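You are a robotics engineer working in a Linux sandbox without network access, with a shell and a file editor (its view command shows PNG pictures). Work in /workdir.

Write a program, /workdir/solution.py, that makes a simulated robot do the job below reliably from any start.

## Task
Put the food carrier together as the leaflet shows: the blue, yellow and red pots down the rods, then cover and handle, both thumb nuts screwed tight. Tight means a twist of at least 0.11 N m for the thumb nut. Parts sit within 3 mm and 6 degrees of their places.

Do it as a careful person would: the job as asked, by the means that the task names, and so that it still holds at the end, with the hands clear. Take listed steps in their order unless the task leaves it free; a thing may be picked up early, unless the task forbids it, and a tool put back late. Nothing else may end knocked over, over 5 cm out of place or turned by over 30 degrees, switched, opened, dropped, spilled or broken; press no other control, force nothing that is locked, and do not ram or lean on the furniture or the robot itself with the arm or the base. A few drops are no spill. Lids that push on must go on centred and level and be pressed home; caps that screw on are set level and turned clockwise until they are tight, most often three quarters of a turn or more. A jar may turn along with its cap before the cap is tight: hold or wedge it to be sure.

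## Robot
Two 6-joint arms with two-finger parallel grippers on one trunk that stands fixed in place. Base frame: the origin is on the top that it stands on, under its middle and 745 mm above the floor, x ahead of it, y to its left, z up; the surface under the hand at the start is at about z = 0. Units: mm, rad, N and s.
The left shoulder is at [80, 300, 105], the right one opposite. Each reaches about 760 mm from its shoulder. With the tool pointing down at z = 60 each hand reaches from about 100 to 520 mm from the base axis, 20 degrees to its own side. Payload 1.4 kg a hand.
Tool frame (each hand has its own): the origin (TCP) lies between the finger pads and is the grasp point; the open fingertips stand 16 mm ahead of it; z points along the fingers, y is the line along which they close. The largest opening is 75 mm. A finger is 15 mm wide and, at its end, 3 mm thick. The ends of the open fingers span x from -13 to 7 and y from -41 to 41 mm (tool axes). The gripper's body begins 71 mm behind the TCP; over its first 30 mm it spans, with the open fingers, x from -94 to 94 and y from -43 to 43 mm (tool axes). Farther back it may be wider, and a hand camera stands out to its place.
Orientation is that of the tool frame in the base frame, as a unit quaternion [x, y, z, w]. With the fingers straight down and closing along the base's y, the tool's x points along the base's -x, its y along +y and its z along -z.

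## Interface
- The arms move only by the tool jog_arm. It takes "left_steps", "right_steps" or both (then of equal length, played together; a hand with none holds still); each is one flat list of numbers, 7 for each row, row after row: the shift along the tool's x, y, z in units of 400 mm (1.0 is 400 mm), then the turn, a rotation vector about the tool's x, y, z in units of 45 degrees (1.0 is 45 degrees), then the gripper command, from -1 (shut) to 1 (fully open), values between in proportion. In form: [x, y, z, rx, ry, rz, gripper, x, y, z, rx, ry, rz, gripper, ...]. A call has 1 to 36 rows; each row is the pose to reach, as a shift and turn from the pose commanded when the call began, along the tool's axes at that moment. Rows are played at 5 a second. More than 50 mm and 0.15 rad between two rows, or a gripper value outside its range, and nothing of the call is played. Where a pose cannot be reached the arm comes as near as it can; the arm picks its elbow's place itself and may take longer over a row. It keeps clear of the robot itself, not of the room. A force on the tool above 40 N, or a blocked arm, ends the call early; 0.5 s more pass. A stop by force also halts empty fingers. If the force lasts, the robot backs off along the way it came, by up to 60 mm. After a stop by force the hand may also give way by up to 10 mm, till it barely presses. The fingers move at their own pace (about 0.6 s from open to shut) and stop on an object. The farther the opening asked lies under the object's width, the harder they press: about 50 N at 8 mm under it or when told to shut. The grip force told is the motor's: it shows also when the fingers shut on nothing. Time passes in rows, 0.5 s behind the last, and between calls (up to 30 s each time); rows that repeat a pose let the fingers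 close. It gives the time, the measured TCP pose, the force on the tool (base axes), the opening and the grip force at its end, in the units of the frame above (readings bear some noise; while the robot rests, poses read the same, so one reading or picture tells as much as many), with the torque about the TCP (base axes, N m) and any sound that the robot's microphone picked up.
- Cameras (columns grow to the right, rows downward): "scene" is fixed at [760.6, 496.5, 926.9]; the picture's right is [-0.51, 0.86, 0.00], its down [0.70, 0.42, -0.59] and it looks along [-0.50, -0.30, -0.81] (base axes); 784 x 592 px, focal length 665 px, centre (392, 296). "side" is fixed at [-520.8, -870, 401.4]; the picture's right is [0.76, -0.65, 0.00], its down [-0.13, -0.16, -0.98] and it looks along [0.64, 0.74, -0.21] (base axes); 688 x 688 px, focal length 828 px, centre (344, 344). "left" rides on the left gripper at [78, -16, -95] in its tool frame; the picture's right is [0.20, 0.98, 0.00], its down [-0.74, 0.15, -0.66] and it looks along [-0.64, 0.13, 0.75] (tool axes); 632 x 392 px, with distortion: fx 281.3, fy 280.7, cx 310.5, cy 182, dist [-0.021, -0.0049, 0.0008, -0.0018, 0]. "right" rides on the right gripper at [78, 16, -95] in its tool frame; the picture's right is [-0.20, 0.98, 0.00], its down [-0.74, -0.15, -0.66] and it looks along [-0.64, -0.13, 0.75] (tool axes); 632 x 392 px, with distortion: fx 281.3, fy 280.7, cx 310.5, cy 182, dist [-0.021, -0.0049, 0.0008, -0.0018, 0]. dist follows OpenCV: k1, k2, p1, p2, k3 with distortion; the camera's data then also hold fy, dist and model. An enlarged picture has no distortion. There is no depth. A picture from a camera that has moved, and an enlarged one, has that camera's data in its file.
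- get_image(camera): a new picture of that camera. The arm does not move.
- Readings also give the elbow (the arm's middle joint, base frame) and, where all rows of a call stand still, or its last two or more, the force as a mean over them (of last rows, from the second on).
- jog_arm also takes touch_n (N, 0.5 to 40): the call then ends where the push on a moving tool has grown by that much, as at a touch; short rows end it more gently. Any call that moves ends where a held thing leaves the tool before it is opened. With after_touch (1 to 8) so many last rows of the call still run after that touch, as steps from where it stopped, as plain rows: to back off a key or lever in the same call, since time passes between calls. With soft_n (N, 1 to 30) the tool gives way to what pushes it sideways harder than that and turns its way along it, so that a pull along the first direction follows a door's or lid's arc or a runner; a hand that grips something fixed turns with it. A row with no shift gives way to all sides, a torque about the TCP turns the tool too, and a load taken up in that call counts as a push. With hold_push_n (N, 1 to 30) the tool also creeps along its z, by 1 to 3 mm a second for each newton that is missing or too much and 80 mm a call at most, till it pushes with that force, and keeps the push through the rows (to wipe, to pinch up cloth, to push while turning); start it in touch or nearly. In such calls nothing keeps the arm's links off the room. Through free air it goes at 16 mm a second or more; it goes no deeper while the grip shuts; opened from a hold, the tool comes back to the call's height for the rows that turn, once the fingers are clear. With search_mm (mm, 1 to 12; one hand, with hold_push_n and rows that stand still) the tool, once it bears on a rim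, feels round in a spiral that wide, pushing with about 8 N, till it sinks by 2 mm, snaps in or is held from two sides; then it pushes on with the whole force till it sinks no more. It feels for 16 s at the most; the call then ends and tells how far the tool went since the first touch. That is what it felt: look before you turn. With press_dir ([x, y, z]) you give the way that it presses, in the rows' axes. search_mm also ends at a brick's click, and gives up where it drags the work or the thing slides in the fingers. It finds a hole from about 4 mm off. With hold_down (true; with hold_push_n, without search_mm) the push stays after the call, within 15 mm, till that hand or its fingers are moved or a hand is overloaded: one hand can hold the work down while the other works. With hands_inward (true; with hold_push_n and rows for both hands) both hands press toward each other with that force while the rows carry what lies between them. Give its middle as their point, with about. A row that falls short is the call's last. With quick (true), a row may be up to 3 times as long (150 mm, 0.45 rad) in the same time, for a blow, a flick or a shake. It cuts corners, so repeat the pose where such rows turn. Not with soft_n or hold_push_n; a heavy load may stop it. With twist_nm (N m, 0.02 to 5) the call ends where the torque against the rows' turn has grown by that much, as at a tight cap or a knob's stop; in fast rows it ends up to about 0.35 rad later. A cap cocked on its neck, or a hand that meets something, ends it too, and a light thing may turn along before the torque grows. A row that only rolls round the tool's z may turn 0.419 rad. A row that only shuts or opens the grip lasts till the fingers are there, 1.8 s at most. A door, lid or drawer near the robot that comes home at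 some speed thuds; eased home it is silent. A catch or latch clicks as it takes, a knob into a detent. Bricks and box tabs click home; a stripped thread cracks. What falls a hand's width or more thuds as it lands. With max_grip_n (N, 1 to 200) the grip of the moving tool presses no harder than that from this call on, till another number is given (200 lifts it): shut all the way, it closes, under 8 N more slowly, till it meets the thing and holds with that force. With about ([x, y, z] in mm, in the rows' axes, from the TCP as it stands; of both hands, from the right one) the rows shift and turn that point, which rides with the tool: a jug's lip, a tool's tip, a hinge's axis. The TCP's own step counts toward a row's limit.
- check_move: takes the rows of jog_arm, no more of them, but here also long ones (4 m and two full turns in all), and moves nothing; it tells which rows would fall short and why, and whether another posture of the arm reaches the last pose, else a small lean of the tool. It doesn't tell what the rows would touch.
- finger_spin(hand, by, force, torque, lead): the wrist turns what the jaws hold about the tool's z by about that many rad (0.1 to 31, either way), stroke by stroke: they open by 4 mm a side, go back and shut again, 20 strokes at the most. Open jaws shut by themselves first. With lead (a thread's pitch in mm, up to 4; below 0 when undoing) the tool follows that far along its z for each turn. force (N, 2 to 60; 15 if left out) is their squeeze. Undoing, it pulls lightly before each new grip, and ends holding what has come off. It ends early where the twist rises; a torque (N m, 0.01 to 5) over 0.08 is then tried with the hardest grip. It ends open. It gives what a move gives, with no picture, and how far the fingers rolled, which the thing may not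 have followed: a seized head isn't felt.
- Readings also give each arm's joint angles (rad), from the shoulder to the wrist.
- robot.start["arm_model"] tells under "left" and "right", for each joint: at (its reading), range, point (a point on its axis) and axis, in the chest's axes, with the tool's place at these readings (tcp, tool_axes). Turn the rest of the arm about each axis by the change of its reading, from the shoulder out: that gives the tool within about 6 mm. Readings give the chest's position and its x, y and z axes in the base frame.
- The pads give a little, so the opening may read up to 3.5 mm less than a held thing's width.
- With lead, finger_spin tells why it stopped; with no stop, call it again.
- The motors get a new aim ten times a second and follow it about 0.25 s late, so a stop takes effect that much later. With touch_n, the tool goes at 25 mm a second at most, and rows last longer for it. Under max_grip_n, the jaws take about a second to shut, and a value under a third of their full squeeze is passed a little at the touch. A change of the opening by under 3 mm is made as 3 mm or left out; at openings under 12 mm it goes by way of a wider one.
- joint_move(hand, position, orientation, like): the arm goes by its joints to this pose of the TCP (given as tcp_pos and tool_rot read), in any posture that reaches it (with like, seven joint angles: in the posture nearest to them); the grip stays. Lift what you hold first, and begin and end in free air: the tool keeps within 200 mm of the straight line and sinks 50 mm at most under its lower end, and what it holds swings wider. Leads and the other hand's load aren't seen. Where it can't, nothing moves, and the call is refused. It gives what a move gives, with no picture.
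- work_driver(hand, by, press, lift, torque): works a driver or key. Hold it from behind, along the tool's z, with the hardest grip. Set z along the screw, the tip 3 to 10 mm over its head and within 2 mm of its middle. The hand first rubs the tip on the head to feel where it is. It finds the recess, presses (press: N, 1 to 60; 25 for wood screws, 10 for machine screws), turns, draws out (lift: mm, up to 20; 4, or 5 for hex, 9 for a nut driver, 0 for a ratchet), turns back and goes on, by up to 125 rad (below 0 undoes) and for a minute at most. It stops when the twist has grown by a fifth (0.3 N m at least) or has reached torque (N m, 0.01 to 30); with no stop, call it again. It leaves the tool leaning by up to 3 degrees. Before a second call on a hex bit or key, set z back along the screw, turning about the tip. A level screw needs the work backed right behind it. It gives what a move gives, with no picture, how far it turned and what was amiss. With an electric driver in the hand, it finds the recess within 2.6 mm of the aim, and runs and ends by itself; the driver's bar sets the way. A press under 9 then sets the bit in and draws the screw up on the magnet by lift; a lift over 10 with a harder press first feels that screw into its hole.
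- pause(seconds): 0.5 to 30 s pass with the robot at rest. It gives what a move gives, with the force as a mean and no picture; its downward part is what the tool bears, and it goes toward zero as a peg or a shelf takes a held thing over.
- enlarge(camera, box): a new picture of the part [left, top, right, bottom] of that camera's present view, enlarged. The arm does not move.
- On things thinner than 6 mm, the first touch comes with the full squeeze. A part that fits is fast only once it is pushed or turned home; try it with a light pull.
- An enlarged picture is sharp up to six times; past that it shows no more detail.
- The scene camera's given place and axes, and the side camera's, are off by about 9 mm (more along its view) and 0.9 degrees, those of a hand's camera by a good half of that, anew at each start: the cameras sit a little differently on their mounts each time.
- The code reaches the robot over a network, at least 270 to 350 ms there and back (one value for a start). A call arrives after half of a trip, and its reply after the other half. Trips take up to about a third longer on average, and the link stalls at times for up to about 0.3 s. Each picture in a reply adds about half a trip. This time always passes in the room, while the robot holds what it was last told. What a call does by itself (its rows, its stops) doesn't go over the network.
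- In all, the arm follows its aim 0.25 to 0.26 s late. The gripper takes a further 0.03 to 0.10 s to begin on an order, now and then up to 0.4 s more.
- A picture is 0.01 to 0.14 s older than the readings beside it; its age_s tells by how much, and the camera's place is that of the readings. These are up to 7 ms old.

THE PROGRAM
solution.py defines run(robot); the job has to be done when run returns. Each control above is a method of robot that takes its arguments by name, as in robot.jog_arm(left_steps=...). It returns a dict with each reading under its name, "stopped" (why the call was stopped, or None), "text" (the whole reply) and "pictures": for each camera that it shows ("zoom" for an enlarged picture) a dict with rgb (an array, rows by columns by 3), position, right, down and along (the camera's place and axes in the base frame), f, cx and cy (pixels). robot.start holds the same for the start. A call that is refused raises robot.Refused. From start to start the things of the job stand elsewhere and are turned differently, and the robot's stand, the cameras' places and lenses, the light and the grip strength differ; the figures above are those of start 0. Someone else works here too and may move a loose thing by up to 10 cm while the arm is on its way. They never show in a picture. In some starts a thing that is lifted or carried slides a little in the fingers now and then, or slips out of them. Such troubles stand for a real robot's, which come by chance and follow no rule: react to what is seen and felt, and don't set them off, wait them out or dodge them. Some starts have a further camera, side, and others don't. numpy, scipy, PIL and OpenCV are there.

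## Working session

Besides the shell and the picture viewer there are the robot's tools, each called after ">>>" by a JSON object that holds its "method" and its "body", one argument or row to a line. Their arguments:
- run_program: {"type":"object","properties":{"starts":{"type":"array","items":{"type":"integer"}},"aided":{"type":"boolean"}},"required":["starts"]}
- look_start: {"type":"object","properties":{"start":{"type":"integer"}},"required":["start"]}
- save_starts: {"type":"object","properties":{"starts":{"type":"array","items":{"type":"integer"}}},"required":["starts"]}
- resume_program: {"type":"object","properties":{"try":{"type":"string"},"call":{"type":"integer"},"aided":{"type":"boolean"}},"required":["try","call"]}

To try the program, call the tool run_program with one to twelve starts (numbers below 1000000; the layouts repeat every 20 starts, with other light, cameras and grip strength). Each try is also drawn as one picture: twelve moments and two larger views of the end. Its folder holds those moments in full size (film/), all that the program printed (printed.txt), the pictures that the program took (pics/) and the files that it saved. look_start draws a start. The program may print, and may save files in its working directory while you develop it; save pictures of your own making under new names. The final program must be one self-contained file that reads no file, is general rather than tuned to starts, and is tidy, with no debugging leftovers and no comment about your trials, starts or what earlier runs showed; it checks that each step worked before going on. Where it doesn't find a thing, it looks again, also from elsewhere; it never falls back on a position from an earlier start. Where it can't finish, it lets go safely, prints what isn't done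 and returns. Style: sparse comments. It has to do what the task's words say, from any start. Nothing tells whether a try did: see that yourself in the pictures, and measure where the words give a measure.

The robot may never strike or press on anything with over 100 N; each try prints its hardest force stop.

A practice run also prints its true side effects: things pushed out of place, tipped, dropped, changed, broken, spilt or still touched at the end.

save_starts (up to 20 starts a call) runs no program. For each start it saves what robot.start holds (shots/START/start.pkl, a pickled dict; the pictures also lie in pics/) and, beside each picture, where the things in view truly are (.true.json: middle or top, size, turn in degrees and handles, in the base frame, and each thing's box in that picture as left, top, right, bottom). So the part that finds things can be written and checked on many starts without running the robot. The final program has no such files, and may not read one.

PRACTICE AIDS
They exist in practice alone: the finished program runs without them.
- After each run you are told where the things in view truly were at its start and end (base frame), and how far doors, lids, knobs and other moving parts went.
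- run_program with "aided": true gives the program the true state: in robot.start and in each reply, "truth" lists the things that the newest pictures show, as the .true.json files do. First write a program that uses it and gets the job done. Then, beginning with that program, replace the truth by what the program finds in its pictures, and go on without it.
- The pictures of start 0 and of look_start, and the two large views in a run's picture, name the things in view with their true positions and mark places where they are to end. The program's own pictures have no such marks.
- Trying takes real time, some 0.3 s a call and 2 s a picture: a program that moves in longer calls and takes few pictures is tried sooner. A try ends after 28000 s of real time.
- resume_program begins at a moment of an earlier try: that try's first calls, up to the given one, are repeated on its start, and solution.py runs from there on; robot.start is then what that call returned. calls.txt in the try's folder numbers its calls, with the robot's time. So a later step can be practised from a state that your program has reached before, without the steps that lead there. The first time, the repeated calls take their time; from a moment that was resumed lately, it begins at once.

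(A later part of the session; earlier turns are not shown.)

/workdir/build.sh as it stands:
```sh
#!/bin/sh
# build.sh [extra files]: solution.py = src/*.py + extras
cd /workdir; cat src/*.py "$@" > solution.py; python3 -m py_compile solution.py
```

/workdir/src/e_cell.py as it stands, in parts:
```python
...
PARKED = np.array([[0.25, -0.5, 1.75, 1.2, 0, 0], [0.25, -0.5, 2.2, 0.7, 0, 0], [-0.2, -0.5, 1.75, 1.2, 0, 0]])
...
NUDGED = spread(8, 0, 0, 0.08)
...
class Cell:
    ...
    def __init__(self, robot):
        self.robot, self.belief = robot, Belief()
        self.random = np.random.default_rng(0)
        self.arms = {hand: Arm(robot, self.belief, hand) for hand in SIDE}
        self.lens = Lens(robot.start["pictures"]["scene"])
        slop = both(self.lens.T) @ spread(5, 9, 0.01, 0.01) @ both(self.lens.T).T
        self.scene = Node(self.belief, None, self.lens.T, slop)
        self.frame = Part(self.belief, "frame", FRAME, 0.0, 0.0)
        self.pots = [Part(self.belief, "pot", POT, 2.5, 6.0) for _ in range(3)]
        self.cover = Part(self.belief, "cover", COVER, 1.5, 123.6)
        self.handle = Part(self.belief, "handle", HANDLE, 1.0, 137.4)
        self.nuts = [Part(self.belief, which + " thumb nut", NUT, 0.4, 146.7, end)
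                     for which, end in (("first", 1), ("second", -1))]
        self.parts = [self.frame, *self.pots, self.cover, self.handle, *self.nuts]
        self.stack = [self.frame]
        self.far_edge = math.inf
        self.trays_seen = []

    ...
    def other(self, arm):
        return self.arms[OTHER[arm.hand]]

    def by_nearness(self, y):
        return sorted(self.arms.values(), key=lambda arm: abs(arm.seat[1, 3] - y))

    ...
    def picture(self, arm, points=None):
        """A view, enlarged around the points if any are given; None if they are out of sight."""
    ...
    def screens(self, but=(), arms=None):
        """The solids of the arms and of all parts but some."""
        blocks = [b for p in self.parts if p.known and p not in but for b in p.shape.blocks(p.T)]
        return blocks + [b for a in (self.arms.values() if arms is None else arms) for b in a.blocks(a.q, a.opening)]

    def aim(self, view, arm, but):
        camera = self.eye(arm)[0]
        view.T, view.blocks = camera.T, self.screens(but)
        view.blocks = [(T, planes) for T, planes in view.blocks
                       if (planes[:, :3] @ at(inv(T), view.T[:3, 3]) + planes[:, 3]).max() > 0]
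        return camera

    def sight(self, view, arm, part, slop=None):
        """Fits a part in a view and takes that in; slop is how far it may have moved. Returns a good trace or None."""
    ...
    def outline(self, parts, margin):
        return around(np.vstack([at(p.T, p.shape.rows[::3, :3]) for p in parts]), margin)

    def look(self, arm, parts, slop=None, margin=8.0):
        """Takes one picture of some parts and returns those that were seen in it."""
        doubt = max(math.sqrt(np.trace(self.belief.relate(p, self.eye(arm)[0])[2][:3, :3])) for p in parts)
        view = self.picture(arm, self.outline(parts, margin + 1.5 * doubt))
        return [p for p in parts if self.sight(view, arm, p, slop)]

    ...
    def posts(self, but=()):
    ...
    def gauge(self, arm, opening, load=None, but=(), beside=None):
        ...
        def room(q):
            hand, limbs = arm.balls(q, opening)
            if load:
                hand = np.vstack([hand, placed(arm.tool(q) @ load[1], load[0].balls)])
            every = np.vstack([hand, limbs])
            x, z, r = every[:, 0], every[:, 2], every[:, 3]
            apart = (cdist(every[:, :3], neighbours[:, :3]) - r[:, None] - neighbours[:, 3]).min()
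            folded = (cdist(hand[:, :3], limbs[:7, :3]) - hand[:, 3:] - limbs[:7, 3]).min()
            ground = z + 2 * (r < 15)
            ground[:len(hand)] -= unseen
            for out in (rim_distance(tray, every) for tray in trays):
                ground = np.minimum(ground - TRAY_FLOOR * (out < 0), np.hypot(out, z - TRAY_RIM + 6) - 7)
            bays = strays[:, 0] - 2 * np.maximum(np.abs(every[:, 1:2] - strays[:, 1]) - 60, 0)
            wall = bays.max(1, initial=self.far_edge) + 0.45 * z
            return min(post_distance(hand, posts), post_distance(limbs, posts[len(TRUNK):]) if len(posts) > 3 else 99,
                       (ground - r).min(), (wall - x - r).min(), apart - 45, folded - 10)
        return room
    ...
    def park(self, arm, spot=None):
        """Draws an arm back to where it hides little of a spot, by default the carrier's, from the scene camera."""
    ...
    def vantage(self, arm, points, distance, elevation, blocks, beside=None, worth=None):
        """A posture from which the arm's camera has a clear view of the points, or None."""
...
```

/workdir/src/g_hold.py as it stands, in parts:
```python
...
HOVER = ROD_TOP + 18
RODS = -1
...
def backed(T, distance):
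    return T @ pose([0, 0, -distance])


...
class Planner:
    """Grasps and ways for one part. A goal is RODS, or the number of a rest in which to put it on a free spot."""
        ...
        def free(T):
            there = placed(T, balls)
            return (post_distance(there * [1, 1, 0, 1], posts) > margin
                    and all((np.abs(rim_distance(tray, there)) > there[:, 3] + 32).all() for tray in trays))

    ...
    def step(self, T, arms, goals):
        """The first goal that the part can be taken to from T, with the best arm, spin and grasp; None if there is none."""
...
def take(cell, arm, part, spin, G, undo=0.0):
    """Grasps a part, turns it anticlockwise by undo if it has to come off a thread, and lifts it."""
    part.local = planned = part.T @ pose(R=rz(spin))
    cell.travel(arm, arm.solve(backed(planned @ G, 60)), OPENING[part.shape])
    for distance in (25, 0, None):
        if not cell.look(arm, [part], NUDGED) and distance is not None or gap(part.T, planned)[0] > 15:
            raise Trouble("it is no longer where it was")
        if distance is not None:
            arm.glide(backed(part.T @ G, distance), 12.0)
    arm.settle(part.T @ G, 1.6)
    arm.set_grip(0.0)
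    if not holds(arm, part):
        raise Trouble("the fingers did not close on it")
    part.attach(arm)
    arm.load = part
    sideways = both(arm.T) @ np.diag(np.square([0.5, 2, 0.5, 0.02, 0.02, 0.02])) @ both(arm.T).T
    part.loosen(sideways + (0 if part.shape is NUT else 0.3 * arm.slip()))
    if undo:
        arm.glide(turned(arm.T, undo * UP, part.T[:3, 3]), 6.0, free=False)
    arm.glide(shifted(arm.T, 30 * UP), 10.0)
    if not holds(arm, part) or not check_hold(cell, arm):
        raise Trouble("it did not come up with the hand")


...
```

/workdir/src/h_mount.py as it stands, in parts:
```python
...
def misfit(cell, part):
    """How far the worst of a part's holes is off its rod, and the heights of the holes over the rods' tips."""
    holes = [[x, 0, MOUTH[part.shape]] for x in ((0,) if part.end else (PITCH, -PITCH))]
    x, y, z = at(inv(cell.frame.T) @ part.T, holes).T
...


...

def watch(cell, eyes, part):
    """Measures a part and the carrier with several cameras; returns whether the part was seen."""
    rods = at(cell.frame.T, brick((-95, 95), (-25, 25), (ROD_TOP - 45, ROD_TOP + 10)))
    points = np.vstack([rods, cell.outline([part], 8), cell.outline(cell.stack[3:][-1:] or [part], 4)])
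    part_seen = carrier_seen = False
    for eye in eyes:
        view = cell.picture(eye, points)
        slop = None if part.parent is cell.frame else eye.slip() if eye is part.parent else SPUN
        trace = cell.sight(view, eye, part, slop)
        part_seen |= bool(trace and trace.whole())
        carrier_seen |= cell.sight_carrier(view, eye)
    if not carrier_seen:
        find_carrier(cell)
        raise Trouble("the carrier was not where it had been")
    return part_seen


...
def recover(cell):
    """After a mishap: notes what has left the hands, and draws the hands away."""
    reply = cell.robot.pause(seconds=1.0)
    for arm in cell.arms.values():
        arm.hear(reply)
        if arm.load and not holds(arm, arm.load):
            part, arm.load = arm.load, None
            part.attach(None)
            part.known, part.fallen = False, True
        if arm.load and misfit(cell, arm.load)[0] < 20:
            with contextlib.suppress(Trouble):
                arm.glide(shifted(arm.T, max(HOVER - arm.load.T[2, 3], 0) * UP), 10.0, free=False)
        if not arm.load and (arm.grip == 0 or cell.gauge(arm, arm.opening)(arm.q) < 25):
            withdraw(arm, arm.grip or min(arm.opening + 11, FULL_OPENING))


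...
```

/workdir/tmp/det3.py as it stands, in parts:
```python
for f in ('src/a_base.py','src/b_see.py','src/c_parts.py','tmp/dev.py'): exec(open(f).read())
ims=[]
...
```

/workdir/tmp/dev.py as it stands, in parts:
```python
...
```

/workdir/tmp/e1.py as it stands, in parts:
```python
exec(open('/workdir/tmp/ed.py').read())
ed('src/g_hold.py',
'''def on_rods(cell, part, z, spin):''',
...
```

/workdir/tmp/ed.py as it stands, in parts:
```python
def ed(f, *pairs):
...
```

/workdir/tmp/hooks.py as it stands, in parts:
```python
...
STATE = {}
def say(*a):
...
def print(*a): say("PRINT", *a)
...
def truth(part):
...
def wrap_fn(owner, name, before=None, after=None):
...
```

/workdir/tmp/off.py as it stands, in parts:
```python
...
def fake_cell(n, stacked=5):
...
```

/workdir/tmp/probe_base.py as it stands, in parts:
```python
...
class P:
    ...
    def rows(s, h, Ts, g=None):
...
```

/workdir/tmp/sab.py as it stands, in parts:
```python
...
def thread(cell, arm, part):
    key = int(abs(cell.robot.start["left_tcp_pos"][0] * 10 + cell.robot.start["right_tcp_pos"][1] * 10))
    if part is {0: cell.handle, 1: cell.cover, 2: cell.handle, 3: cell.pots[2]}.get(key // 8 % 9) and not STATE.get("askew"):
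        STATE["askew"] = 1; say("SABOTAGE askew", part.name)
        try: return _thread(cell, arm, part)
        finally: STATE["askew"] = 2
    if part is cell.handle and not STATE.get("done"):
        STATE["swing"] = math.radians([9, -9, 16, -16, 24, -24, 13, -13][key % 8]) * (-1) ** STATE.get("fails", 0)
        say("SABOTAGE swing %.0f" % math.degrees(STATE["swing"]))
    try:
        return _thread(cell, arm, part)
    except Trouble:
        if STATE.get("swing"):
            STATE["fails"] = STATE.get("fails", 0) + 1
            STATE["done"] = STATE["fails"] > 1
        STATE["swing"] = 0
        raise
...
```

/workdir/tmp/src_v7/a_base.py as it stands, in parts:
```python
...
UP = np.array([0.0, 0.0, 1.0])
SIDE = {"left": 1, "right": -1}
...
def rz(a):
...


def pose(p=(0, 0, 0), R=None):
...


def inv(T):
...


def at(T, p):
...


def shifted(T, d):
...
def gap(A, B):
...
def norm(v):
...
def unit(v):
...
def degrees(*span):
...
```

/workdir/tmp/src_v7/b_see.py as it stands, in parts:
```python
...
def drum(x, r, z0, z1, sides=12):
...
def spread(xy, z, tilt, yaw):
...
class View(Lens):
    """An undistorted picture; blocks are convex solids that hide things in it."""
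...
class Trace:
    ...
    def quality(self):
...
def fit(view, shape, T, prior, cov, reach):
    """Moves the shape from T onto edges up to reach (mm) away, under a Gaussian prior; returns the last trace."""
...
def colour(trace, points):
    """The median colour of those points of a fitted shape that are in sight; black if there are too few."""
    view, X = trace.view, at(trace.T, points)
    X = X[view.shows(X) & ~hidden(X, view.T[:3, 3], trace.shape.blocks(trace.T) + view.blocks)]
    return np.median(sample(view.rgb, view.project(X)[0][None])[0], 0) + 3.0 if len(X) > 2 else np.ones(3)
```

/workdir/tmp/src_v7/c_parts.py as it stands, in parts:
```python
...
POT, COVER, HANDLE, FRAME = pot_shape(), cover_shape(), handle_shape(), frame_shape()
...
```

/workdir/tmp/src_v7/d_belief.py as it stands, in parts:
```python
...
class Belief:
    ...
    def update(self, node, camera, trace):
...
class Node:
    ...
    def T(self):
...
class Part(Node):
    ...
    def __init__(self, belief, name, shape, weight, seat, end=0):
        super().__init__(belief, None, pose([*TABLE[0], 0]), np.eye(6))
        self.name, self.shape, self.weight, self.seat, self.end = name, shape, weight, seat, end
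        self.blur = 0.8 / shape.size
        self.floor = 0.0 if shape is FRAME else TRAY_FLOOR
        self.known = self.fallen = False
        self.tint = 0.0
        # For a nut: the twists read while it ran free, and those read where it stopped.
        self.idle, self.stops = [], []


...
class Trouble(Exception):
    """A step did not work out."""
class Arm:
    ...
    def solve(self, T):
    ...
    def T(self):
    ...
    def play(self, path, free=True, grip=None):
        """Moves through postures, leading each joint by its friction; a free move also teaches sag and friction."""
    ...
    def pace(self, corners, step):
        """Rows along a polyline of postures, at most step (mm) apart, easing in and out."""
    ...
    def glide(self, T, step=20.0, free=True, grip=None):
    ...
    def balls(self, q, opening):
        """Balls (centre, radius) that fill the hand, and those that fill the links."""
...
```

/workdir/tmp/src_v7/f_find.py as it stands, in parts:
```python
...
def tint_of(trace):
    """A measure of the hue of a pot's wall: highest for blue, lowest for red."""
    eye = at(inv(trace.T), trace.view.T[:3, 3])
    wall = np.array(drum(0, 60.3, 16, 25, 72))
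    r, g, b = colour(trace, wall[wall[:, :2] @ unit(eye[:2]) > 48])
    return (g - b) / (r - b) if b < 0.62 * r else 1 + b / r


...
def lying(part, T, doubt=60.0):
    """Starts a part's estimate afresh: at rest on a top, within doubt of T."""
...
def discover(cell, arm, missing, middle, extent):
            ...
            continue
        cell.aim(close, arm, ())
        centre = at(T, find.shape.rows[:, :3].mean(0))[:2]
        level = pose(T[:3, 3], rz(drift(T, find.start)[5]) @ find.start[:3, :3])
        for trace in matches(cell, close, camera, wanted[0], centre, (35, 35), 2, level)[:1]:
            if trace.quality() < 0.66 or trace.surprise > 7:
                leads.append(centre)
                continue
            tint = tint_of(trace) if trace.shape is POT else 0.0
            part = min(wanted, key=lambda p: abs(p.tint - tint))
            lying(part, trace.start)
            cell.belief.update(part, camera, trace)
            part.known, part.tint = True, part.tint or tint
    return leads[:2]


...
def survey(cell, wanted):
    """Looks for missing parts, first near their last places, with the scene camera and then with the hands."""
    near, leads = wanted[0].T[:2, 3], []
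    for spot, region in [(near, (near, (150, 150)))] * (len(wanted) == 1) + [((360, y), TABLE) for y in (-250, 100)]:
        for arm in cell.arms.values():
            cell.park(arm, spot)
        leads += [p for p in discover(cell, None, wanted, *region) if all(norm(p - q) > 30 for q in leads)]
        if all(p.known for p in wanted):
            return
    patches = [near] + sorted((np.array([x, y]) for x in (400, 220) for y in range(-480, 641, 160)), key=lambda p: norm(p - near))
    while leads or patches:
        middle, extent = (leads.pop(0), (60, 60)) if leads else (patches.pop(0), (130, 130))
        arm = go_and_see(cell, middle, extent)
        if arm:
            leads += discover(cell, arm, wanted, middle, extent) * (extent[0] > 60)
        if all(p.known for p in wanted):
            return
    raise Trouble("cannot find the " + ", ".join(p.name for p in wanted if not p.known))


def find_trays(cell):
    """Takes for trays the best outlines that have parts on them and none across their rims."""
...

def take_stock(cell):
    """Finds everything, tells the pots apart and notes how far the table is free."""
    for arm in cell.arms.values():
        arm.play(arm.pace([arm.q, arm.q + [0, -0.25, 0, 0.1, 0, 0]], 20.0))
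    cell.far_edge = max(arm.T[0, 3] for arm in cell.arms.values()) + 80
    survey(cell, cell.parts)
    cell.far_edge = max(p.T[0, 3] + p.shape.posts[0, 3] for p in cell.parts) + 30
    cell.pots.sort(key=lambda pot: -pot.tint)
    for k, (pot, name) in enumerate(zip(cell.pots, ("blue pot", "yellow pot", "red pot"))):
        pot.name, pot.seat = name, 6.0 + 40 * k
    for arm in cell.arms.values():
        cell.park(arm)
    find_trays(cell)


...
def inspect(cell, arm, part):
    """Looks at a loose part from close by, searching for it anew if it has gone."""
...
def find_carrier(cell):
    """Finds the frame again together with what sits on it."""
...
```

View /workdir/tmp/a.png

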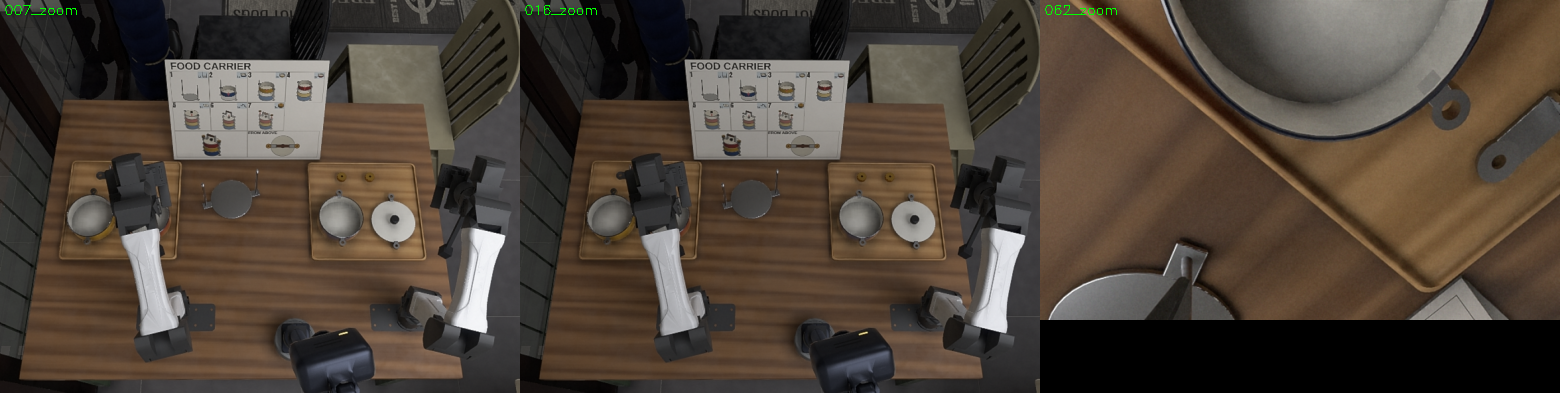

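```bash
cd /workdir; cp -r src tmp/src_v8; cat > tmp/e2.py <<'EOF'
exec(open('/workdir/tmp/ed.py').read())
ed('src/b_see.py',
'''    """The median colour of those points of a fitted shape that are in sight; black if there are too few."""''',
'''    """The median colour of those points of a fitted shape that are in sight; (1, 1, 1) if there are too few."""''')
ed('src/f_find.py',
'''    """A measure of the hue of a pot's wall: highest for blue, lowest for red."""
    eye = at(inv(trace.T), trace.view.T[:3, 3])
    wall = np.array(drum(0, 60.3, 16, 25, 72))
    r, g, b = colour(trace, wall[wall[:, :2] @ unit(eye[:2]) > 48])
    return (g - b) / (r - b) if b < 0.62 * r else 1 + b / r
''',
'''    """A measure of the hue of a pot's wall, highest for blue and lowest for red; NaN if the wall does not show well."""
    wall = np.array(drum(0, 60.3, 16, 25, 72))
    rays = at(inv(trace.T), trace.view.T[:3, 3]) - wall
    facing = (rays[:, :2] * wall[:, :2]).sum(1) / 60.3 / np.linalg.norm(rays, axis=1)
    r, g, b = colour(trace, wall[facing > max(0.28, 0.75 * facing.max())])
    return math.nan if r < 2 else (g - b) / (r - b) if b < 0.62 * r else 1 + b / r
''',
'''            tint = tint_of(trace) if trace.shape is POT else 0.0
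            part = min(wanted, key=lambda p: abs(p.tint - tint))
            lying(part, trace.start)
            cell.belief.update(part, camera, trace)
            part.known, part.tint = True, part.tint or tint
''',
'''            tint = tint_of(trace) if trace.shape is POT else math.nan
            part = min(wanted, key=lambda p: abs(p.tint - tint))
            lying(part, trace.start)
            cell.belief.update(part, camera, trace)
            part.known, part.tint = True, tint if math.isnan(part.tint) else part.tint
''',
'''for y in (-250, 100)]:''', '''for y in (-250, 100, 430)]:''',
'''def take_stock(cell):
    """Finds everything, tells the pots apart and notes how far the table is free."""
    for arm in cell.arms.values():
        arm.play(arm.pace([arm.q, arm.q + [0, -0.25, 0, 0.1, 0, 0]], 20.0))
    cell.far_edge = max(arm.T[0, 3] for arm in cell.arms.values()) + 80
    survey(cell, cell.parts)
    cell.far_edge = max(p.T[0, 3] + p.shape.posts[0, 3] for p in cell.parts) + 30
    cell.pots.sort(key=lambda pot: -pot.tint)
    for k, (pot, name) in enumerate(zip(cell.pots, ("blue pot", "yellow pot", "red pot"))):
        pot.name, pot.seat = name, 6.0 + 40 * k
    for arm in cell.arms.values():
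        cell.park(arm)
    find_trays(cell)
''',
'''def name_pots(cell):
    """Orders the pots by colour, looking at their walls from close by till blue, yellow and red are clear."""
    for pot in sorted(cell.pots, key=lambda p: not math.isnan(p.tint)) * 3:
        red, yellow, blue = np.sort([p.tint for p in cell.pots])
        if red + 0.15 < yellow < 1.1 and blue > 1.4:
            break
        arm = cell.by_nearness(pot.T[1, 3])[0]
        inspect(cell, arm, pot)
        trace = cell.sight(cell.picture(arm, cell.outline([pot], 10)), arm, pot)
        pot.tint = tint_of(trace) if trace else math.nan
    else:
        raise Trouble("the pots cannot be told apart")
    cell.pots.sort(key=lambda p: -p.tint)
    for k, (pot, name) in enumerate(zip(cell.pots, ("blue pot", "yellow pot", "red pot"))):
        pot.name, pot.seat = name, 6.0 + 40 * k


def take_stock(cell):
    """Finds everything and notes how far the room is free."""
    for arm in cell.arms.values():
        arm.play(arm.pace([arm.q, arm.q + [0, -0.25, 0, 0.1, 0, 0]], 20.0))
    cell.far_edge = max(arm.T[0, 3] for arm in cell.arms.values()) + 80
    survey(cell, cell.parts)
    x, y = np.max([np.abs(p.T[:2, 3]) + p.shape.posts[0, 3] for p in cell.parts], 0)
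    cell.far_edge, cell.side_edge = x + 30, max(y + 85, cell.side_edge)
    for arm in cell.arms.values():
        cell.park(arm)
    find_trays(cell)
    name_pots(cell)
''')
ed('src/d_belief.py', "self.tint = 0.0", "self.tint = math.nan")
ed('src/e_cell.py',
"        self.far_edge = math.inf\n", "        self.far_edge, self.side_edge = math.inf, 590.0\n",
'''                       (ground - r).min(), (wall - x - r).min(), apart - 45, folded - 10)''',
'''                       (ground - r).min(), (wall - x - r).min(), (self.side_edge - np.abs(y) - r).min(),
                       apart - 45, folded - 10)''',
'''            x, z, r = every[:, 0], every[:, 2], every[:, 3]''', '''            x, y, z, r = every.T''',
'''np.abs(every[:, 1:2] - strays[:, 1])''', '''np.abs(y[:, None] - strays[:, 1])''')
ed('src/g_hold.py',
'''        if not cell.look(arm, [part], NUDGED) and distance is not None or gap(part.T, planned)[0] > 15:
''',
'''        hidden_now = not cell.look(arm, [part], NUDGED)
        if hidden_now and distance is not None and not undo or gap(part.T, planned)[0] > 15:
''')
ed('src/h_mount.py',
'''def watch(cell, eyes, part):''',
'''def lift_off(cell, arm):
    """Draws a held part that may be on the rods straight up."""
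    if arm.load and misfit(cell, arm.load)[0] < 20:
        with contextlib.suppress(Trouble):
            arm.glide(shifted(arm.T, max(HOVER - arm.load.T[2, 3], 0) * UP), 10.0, free=False)


def watch(cell, eyes, part):''',
'''    if not carrier_seen:
        find_carrier(cell)
''',
'''    if not carrier_seen:
        for arm in cell.arms.values():
            lift_off(cell, arm)
        find_carrier(cell)
''',
'''        if arm.load and misfit(cell, arm.load)[0] < 20:
            with contextlib.suppress(Trouble):
                arm.glide(shifted(arm.T, max(HOVER - arm.load.T[2, 3], 0) * UP), 10.0, free=False)
        if not arm.load and''',
'''        lift_off(cell, arm)
        if not arm.load and''')
EOF
python3 tmp/e2.py; sed -i 's/hidden_now/unseen/' src/g_hold.py; ./build.sh; cat > tmp/t15.py <<'EOF'
exec(open('/workdir/tmp/off.py').read())
for n in range(20):
    out=[]
    for edge in (1e4,None):
        cell=fake_cell(n,1)
        for a in cell.arms.values(): a.q=PARKED[0]*[SIDE[a.hand],1,1,1,1,1]
        cell.side_edge=edge or max(abs(p.T[1,3])+p.shape.posts[0,3] for p in cell.parts)+85
        for part in (cell.pots[1],cell.handle):
            P=Planner(cell,part); st=P.step(part.T,cell.arms.values(),range(RODS,len(part.shape.rests)))
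            arm=st[1]; tool=part.T@pose(R=rz(st[2]))@st[3]
            q=arm.solve(backed(tool,60)); B=np.vstack(arm.balls(q,30))
            v=cell.vantage(arm,at(part.T,part.shape.rows[::6,:3]),230,0.9,cell.screens([part],[cell.other(arm)]))
            V=np.vstack(arm.balls(v,75)) if v is not None else np.zeros((1,4))
            out.append("%s goal %d ymax %.0f vant %.0f"%(part.name[:6],st[0],(B[:,1]+B[:,3]).max(),(V[:,1]+V[:,3]).max()))
    print(n,'edge %.0f'%cell.side_edge,' | '.join(out))
EOF
python3 tmp/t15.py
```

```text
0 edge 696 pot goal -1 ymax 541 vant 614 | handle goal -1 ymax 498 vant 527 | pot goal -1 ymax 541 vant 614 | handle goal -1 ymax 498 vant 558
1 edge 751 pot goal -1 ymax 595 vant 655 | handle goal -1 ymax 534 vant 614 | pot goal -1 ymax 595 vant 655 | handle goal -1 ymax 534 vant 614
2 edge 699 pot goal -1 ymax 662 vant 616 | handle goal -1 ymax 517 vant 554 | pot goal -1 ymax 662 vant 616 | handle goal -1 ymax 517 vant 554
3 edge 683 pot goal -1 ymax 518 vant 601 | handle goal -1 ymax 533 vant 543 | pot goal -1 ymax 518 vant 601 | handle goal -1 ymax 533 vant 543
4 edge 733 pot goal -1 ymax 571 vant 644 | handle goal -1 ymax 583 vant 593 | pot goal -1 ymax 571 vant 644 | handle goal -1 ymax 583 vant 593
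5 edge 691 pot goal -1 ymax 656 vant 609 | handle goal -1 ymax 502 vant 518 | pot goal -1 ymax 656 vant 609 | handle goal -1 ymax 502 vant 518
6 edge 693 pot goal -1 ymax 541 vant 611 | handle goal -1 ymax 466 vant 520 | pot goal -1 ymax 541 vant 611 | handle goal -1 ymax 466 vant 520
7 edge 717 pot goal -1 ymax 558 vant 634 | handle goal -1 ymax 493 vant 545 | pot goal -1 ymax 558 vant 634 | handle goal -1 ymax 493 vant 545
8 edge 683 pot goal -1 ymax 528 vant 599 | handle goal -1 ymax 460 vant 521 | pot goal -1 ymax 528 vant 599 | handle goal -1 ymax 460 vant 541
9 edge 633 pot goal -1 ymax 478 vant 557 | handle goal -1 ymax 435 vant 505 | pot goal -1 ymax 478 vant 557 | handle goal -1 ymax 435 vant 495
10 edge 683 pot goal -1 ymax 646 vant 601 | handle goal -1 ymax 485 vant 516 | pot goal -1 ymax 646 vant 601 | handle goal -1 ymax 485 vant 546
11 edge 683 pot goal -1 ymax 528 vant 601 | handle goal -1 ymax 460 vant 546 | pot goal -1 ymax 528 vant 601 | handle goal -1 ymax 460 vant 543
12 edge 683 pot goal -1 ymax 524 vant 601 | handle goal -1 ymax 590 vant 546 | pot goal -1 ymax 524 vant 601 | handle goal -1 ymax 590 vant 542
13 edge 683 pot goal -1 ymax 520 vant 601 | handle goal -1 ymax 460 vant 546 | pot goal -1 ymax 520 vant 601 | handle goal -1 ymax 460 vant 542
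14 edge 689 pot goal -1 ymax 522 vant 607 | handle goal -1 ymax 595 vant 518 | pot goal -1 ymax 522 vant 607 | handle goal -1 ymax 595 vant 518
15 edge 662 pot goal -1 ymax 509 vant 580 | handle goal -1 ymax 448 vant 472 | pot goal -1 ymax 509 vant 580 | handle goal -1 ymax 448 vant 521
16 edge 683 pot goal -1 ymax 528 vant 600 | handle goal -1 ymax 460 vant 545 | pot goal -1 ymax 528 vant 600 | handle goal -1 ymax 460 vant 542
17 edge 683 pot goal -1 ymax 520 vant 601 | handle goal -1 ymax 590 vant 546 | pot goal -1 ymax 520 vant 601 | handle goal -1 ymax 590 vant 542
18 edge 683 pot goal -1 ymax 528 vant 601 | handle goal -1 ymax 472 vant 546 | pot goal -1 ymax 528 vant 601 | handle goal -1 ymax 472 vant 542
19 edge 683 pot goal -1 ymax 518 vant 600 | handle goal -1 ymax 533 vant 522 | pot goal -1 ymax 518 vant 600 | handle goal -1 ymax 533 vant 541
```

```bash
cd /workdir; ls shots | wc -l; cat > tmp/t16.py <<'EOF'
exec(open('/workdir/tmp/off.py').read())
import os,sys
rows={}
for n in sorted(map(int,os.listdir('shots'))):
    if not os.path.exists(f'shots/{n}/start.pkl'): continue
    try: cell=fake_cell(n,0)
    except Exception as e: print(n,'skip',e); continue
    view=View(cell.robot.start['pictures']['scene']); out=[]
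    for p in cell.pots:
        cam=cell.aim(view,None,[p]); T=p.T; cov=spread(12,12,0.02,0.03)
        t=max((fit(view,POT,shifted(T,d),T,cov,8.0) for d in ([0,0,0],[10,0,0],[-10,0,0],[0,10,0],[0,-10,0])),key=lambda t:t.quality())
        e=at(inv(t.T),view.T[:3,3]); ok=t.quality()>0.62 and t.share>0.45
        out.append((tint_of(t) if ok else -9, math.degrees(math.atan2(e[2],norm(e[:2])))))
    rows[n]=out
A=np.array(list(rows.values()))
for k,name in enumerate(('blue','yellow','red')):
    t,e=A[:,k,0],A[:,k,1]; g=(t>-5)
    print(name,'n',g.sum(),'nan',np.isnan(t).sum(),'range %.2f..%.2f'%(t[g].min(),t[g].max()),'low',np.sort(t[g])[:4],'high',np.sort(t[g])[-4:],'elev at nan',e[np.isnan(t)].round(),'max elev ok %.0f'%e[g].max())
EOF
python3 tmp/t16.py
```

```text
20
blue n 14 nan 0 range 2.08..2.79 low [2.08 2.1  2.16 2.19] high [2.34 2.44 2.45 2.79] elev at nan [] max elev ok 55
yellow n 15 nan 0 range 0.59..0.71 low [0.59 0.61 0.62 0.62] high [0.66 0.67 0.67 0.71] elev at nan [] max elev ok 66
red n 17 nan 0 range 0.20..0.39 low [0.2  0.21 0.26 0.27] high [0.34 0.35 0.35 0.39] elev at nan [] max elev ok 64
```

>>> {"method": "save_starts", "body": {
  "starts": [276,210,900,901,902,903,904,905,906,907,908,909,910,911,912,913,914,915,916,917]
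}}

```text
shots/276: start.pkl, pics/000_scene.true.json, pics/000_right.true.json, pics/000_left.true.json, pics/000_side.true.json
shots/210: start.pkl, pics/000_scene.true.json, pics/000_right.true.json, pics/000_left.true.json, pics/000_side.true.json
shots/900: start.pkl, pics/000_scene.true.json, pics/000_right.true.json, pics/000_left.true.json, pics/000_side.true.json
shots/901: start.pkl, pics/000_scene.true.json, pics/000_right.true.json, pics/000_left.true.json, pics/000_side.true.json
shots/902: start.pkl, pics/000_scene.true.json, pics/000_right.true.json, pics/000_left.true.json, pics/000_side.true.json
shots/903: start.pkl, pics/000_scene.true.json, pics/000_right.true.json, pics/000_left.true.json, pics/000_side.true.json
shots/904: start.pkl, pics/000_scene.true.json, pics/000_right.true.json, pics/000_left.true.json, pics/000_side.true.json
shots/905: start.pkl, pics/000_scene.true.json, pics/000_right.true.json, pics/000_left.true.json, pics/000_side.true.json
shots/906: start.pkl, pics/000_scene.true.json, pics/000_right.true.json, pics/000_left.true.json, pics/000_side.true.json
shots/907: start.pkl, pics/000_scene.true.json, pics/000_right.true.json, pics/000_left.true.json, pics/000_side.true.json
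shots/908: start.pkl, pics/000_scene.true.json, pics/000_right.true.json, pics/000_left.true.json, pics/000_side.true.json
shots/909: start.pkl, pics/000_scene.true.json, pics/000_right.true.json, pics/000_left.true.json, pics/000_side.true.json
shots/910: start.pkl, pics/000_scene.true.json, pics/000_right.true.json, pics/000_left.true.json, pics/000_side.true.json
shots/911: start.pkl, pics/000_scene.true.json, pics/000_right.true.json, pics/000_left.true.json, pics/000_side.true.json
shots/912: start.pkl, pics/000_scene.true.json, pics/000_right.true.json, pics/000_left.true.json, pics/000_side.true.json
shots/913: start.pkl, pics/000_scene.true.json, pics/000_right.true.json, pics/000_left.true.json, pics/000_side.true.json
shots/914: start.pkl, pics/000_scene.true.json, pics/000_right.true.json, pics/000_left.true.json, pics/000_side.true.json
shots/915: start.pkl, pics/000_scene.true.json, pics/000_right.true.json, pics/000_left.true.json, pics/000_side.true.json
shots/916: start.pkl, pics/000_scene.true.json, pics/000_right.true.json, pics/000_left.true.json, pics/000_side.true.json
shots/917: start.pkl, pics/000_scene.true.json, pics/000_right.true.json, pics/000_left.true.json, pics/000_side.true.json
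```

>>> {"method": "save_starts", "body": {
  "starts": [918,919,920,921,922,923,924,925,926,927,928,929,930,931,932,933,934,935,936,937]
}}

```text
shots/918: start.pkl, pics/000_scene.true.json, pics/000_right.true.json, pics/000_left.true.json, pics/000_side.true.json
shots/919: start.pkl, pics/000_scene.true.json, pics/000_right.true.json, pics/000_left.true.json, pics/000_side.true.json
shots/920: start.pkl, pics/000_scene.true.json, pics/000_right.true.json, pics/000_left.true.json, pics/000_side.true.json
shots/921: start.pkl, pics/000_scene.true.json, pics/000_right.true.json, pics/000_left.true.json, pics/000_side.true.json
shots/922: start.pkl, pics/000_scene.true.json, pics/000_right.true.json, pics/000_left.true.json, pics/000_side.true.json
shots/923: start.pkl, pics/000_scene.true.json, pics/000_right.true.json, pics/000_left.true.json, pics/000_side.true.json
shots/924: start.pkl, pics/000_scene.true.json, pics/000_right.true.json, pics/000_left.true.json, pics/000_side.true.json
shots/925: start.pkl, pics/000_scene.true.json, pics/000_right.true.json, pics/000_left.true.json, pics/000_side.true.json
shots/926: start.pkl, pics/000_scene.true.json, pics/000_right.true.json, pics/000_left.true.json, pics/000_side.true.json
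shots/927: start.pkl, pics/000_scene.true.json, pics/000_right.true.json, pics/000_left.true.json, pics/000_side.true.json
shots/928: start.pkl, pics/000_scene.true.json, pics/000_right.true.json, pics/000_left.true.json, pics/000_side.true.json
shots/929: start.pkl, pics/000_scene.true.json, pics/000_right.true.json, pics/000_left.true.json, pics/000_side.true.json
shots/930: start.pkl, pics/000_scene.true.json, pics/000_right.true.json, pics/000_left.true.json, pics/000_side.true.json
shots/931: start.pkl, pics/000_scene.true.json, pics/000_right.true.json, pics/000_left.true.json, pics/000_side.true.json
shots/932: start.pkl, pics/000_scene.true.json, pics/000_right.true.json, pics/000_left.true.json, pics/000_side.true.json
shots/933: start.pkl, pics/000_scene.true.json, pics/000_right.true.json, pics/000_left.true.json, pics/000_side.true.json
shots/934: start.pkl, pics/000_scene.true.json, pics/000_right.true.json, pics/000_left.true.json, pics/000_side.true.json
shots/935: start.pkl, pics/000_scene.true.json, pics/000_right.true.json, pics/000_left.true.json, pics/000_side.true.json
shots/936: start.pkl, pics/000_scene.true.json, pics/000_right.true.json, pics/000_left.true.json, pics/000_side.true.json
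shots/937: start.pkl, pics/000_scene.true.json, pics/000_right.true.json, pics/000_left.true.json, pics/000_side.true.json
```

```bash
cd /workdir; cat >> tmp/t16.py <<'EOF'
for n,o in rows.items():
    pic=pickle.load(open(f'shots/{n}/start.pkl','rb'))['pictures']['scene']
    if n%20 in (16,10,3) or max(e for _,e in o)>66: print(n,n%20,np.round(pic['position']),' '.join('%.2f@%.0f'%x for x in o))
EOF
python3 tmp/t16.py
```

```text
blue n 44 nan 0 range 1.96..2.79 low [1.96 2.08 2.1  2.1 ] high [2.67 2.72 2.76 2.79] elev at nan [] max elev ok 60
yellow n 47 nan 0 range 0.57..0.71 low [0.57 0.59 0.59 0.59] high [0.69 0.69 0.69 0.71] elev at nan [] max elev ok 68
red n 45 nan 0 range 0.14..0.39 low [0.14 0.17 0.18 0.19] high [0.35 0.36 0.36 0.39] elev at nan [] max elev ok 66
3 3 [-115. -794. 1004.] -9.00@52 0.67@36 0.20@40
10 10 [1050.  137.  745.] -9.00@42 -9.00@43 -9.00@44
16 16 [846. 388. 905.] 2.20@51 0.62@59 0.39@60
210 10 [804. 501. 885.] 2.34@48 0.66@62 0.35@60
276 16 [-197.  125. 1388.] -9.00@68 -9.00@63 -9.00@68
903 3 [913. 237. 888.] 2.61@52 0.64@54 0.14@55
909 9 [716. 462. 937.] 2.21@52 0.59@68 -9.00@64
910 10 [1040.  530. 1161.] -9.00@50 -9.00@59 -9.00@57
916 16 [945. 121. 868.] 2.32@53 0.64@50 -9.00@51
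923 3 [-209. -827.  909.] -9.00@43 -9.00@30 -9.00@33
926 6 [704. 530. 935.] 2.30@52 0.61@67 0.35@66
930 10 [1050.  166.  744.] 2.63@43 0.66@42 -9.00@44
936 16 [915. 346. 860.] 2.30@48 0.63@54 0.30@56
```

```bash
cd /workdir; python3 - <<'EOF'
s=open('tmp/sab.py').read()
s=s.replace('''    if part is {0: cell.handle, 1: cell.cover, 2: cell.handle, 3: cell.pots[2]}.get(key // 8 % 9) and not STATE.get("askew"):''','''    if False:''')
s=s.replace('> 1100','> 720')
s+='''
def _wipe(cell):
    key = int(abs(cell.robot.start["left_tcp_pos"][1] * 10 + cell.robot.start["right_tcp_pos"][0] * 10))
    say("TINTS before", [("%.2f" % p.tint, truth(p)[:28]) for p in cell.pots])
    if abs(cell.lens.T[2, 3] - 1388) > 30:
        for p in cell.pots[:(3, 1, 3)[key % 3]]: p.tint = math.nan
def _named(r, b, cell):
    say("TINTS after", [(p.name, "%.2f" % p.tint, norm(p.T[:2, 3] - [t for t in STATE["truth"] if t["name"] == p.name.replace(" pot", " enamel pot")][0]["centre"][:2]).round()) for p in cell.pots if any(t["name"] == p.name.replace(" pot", " enamel pot") for t in STATE["truth"])])
wrap_fn(None, "name_pots", _wipe, _named)
'''
open('tmp/sab.py','w').write(s)
EOF
./build.sh tmp/hooks.py tmp/sab.py
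```

```text
(no output)
```

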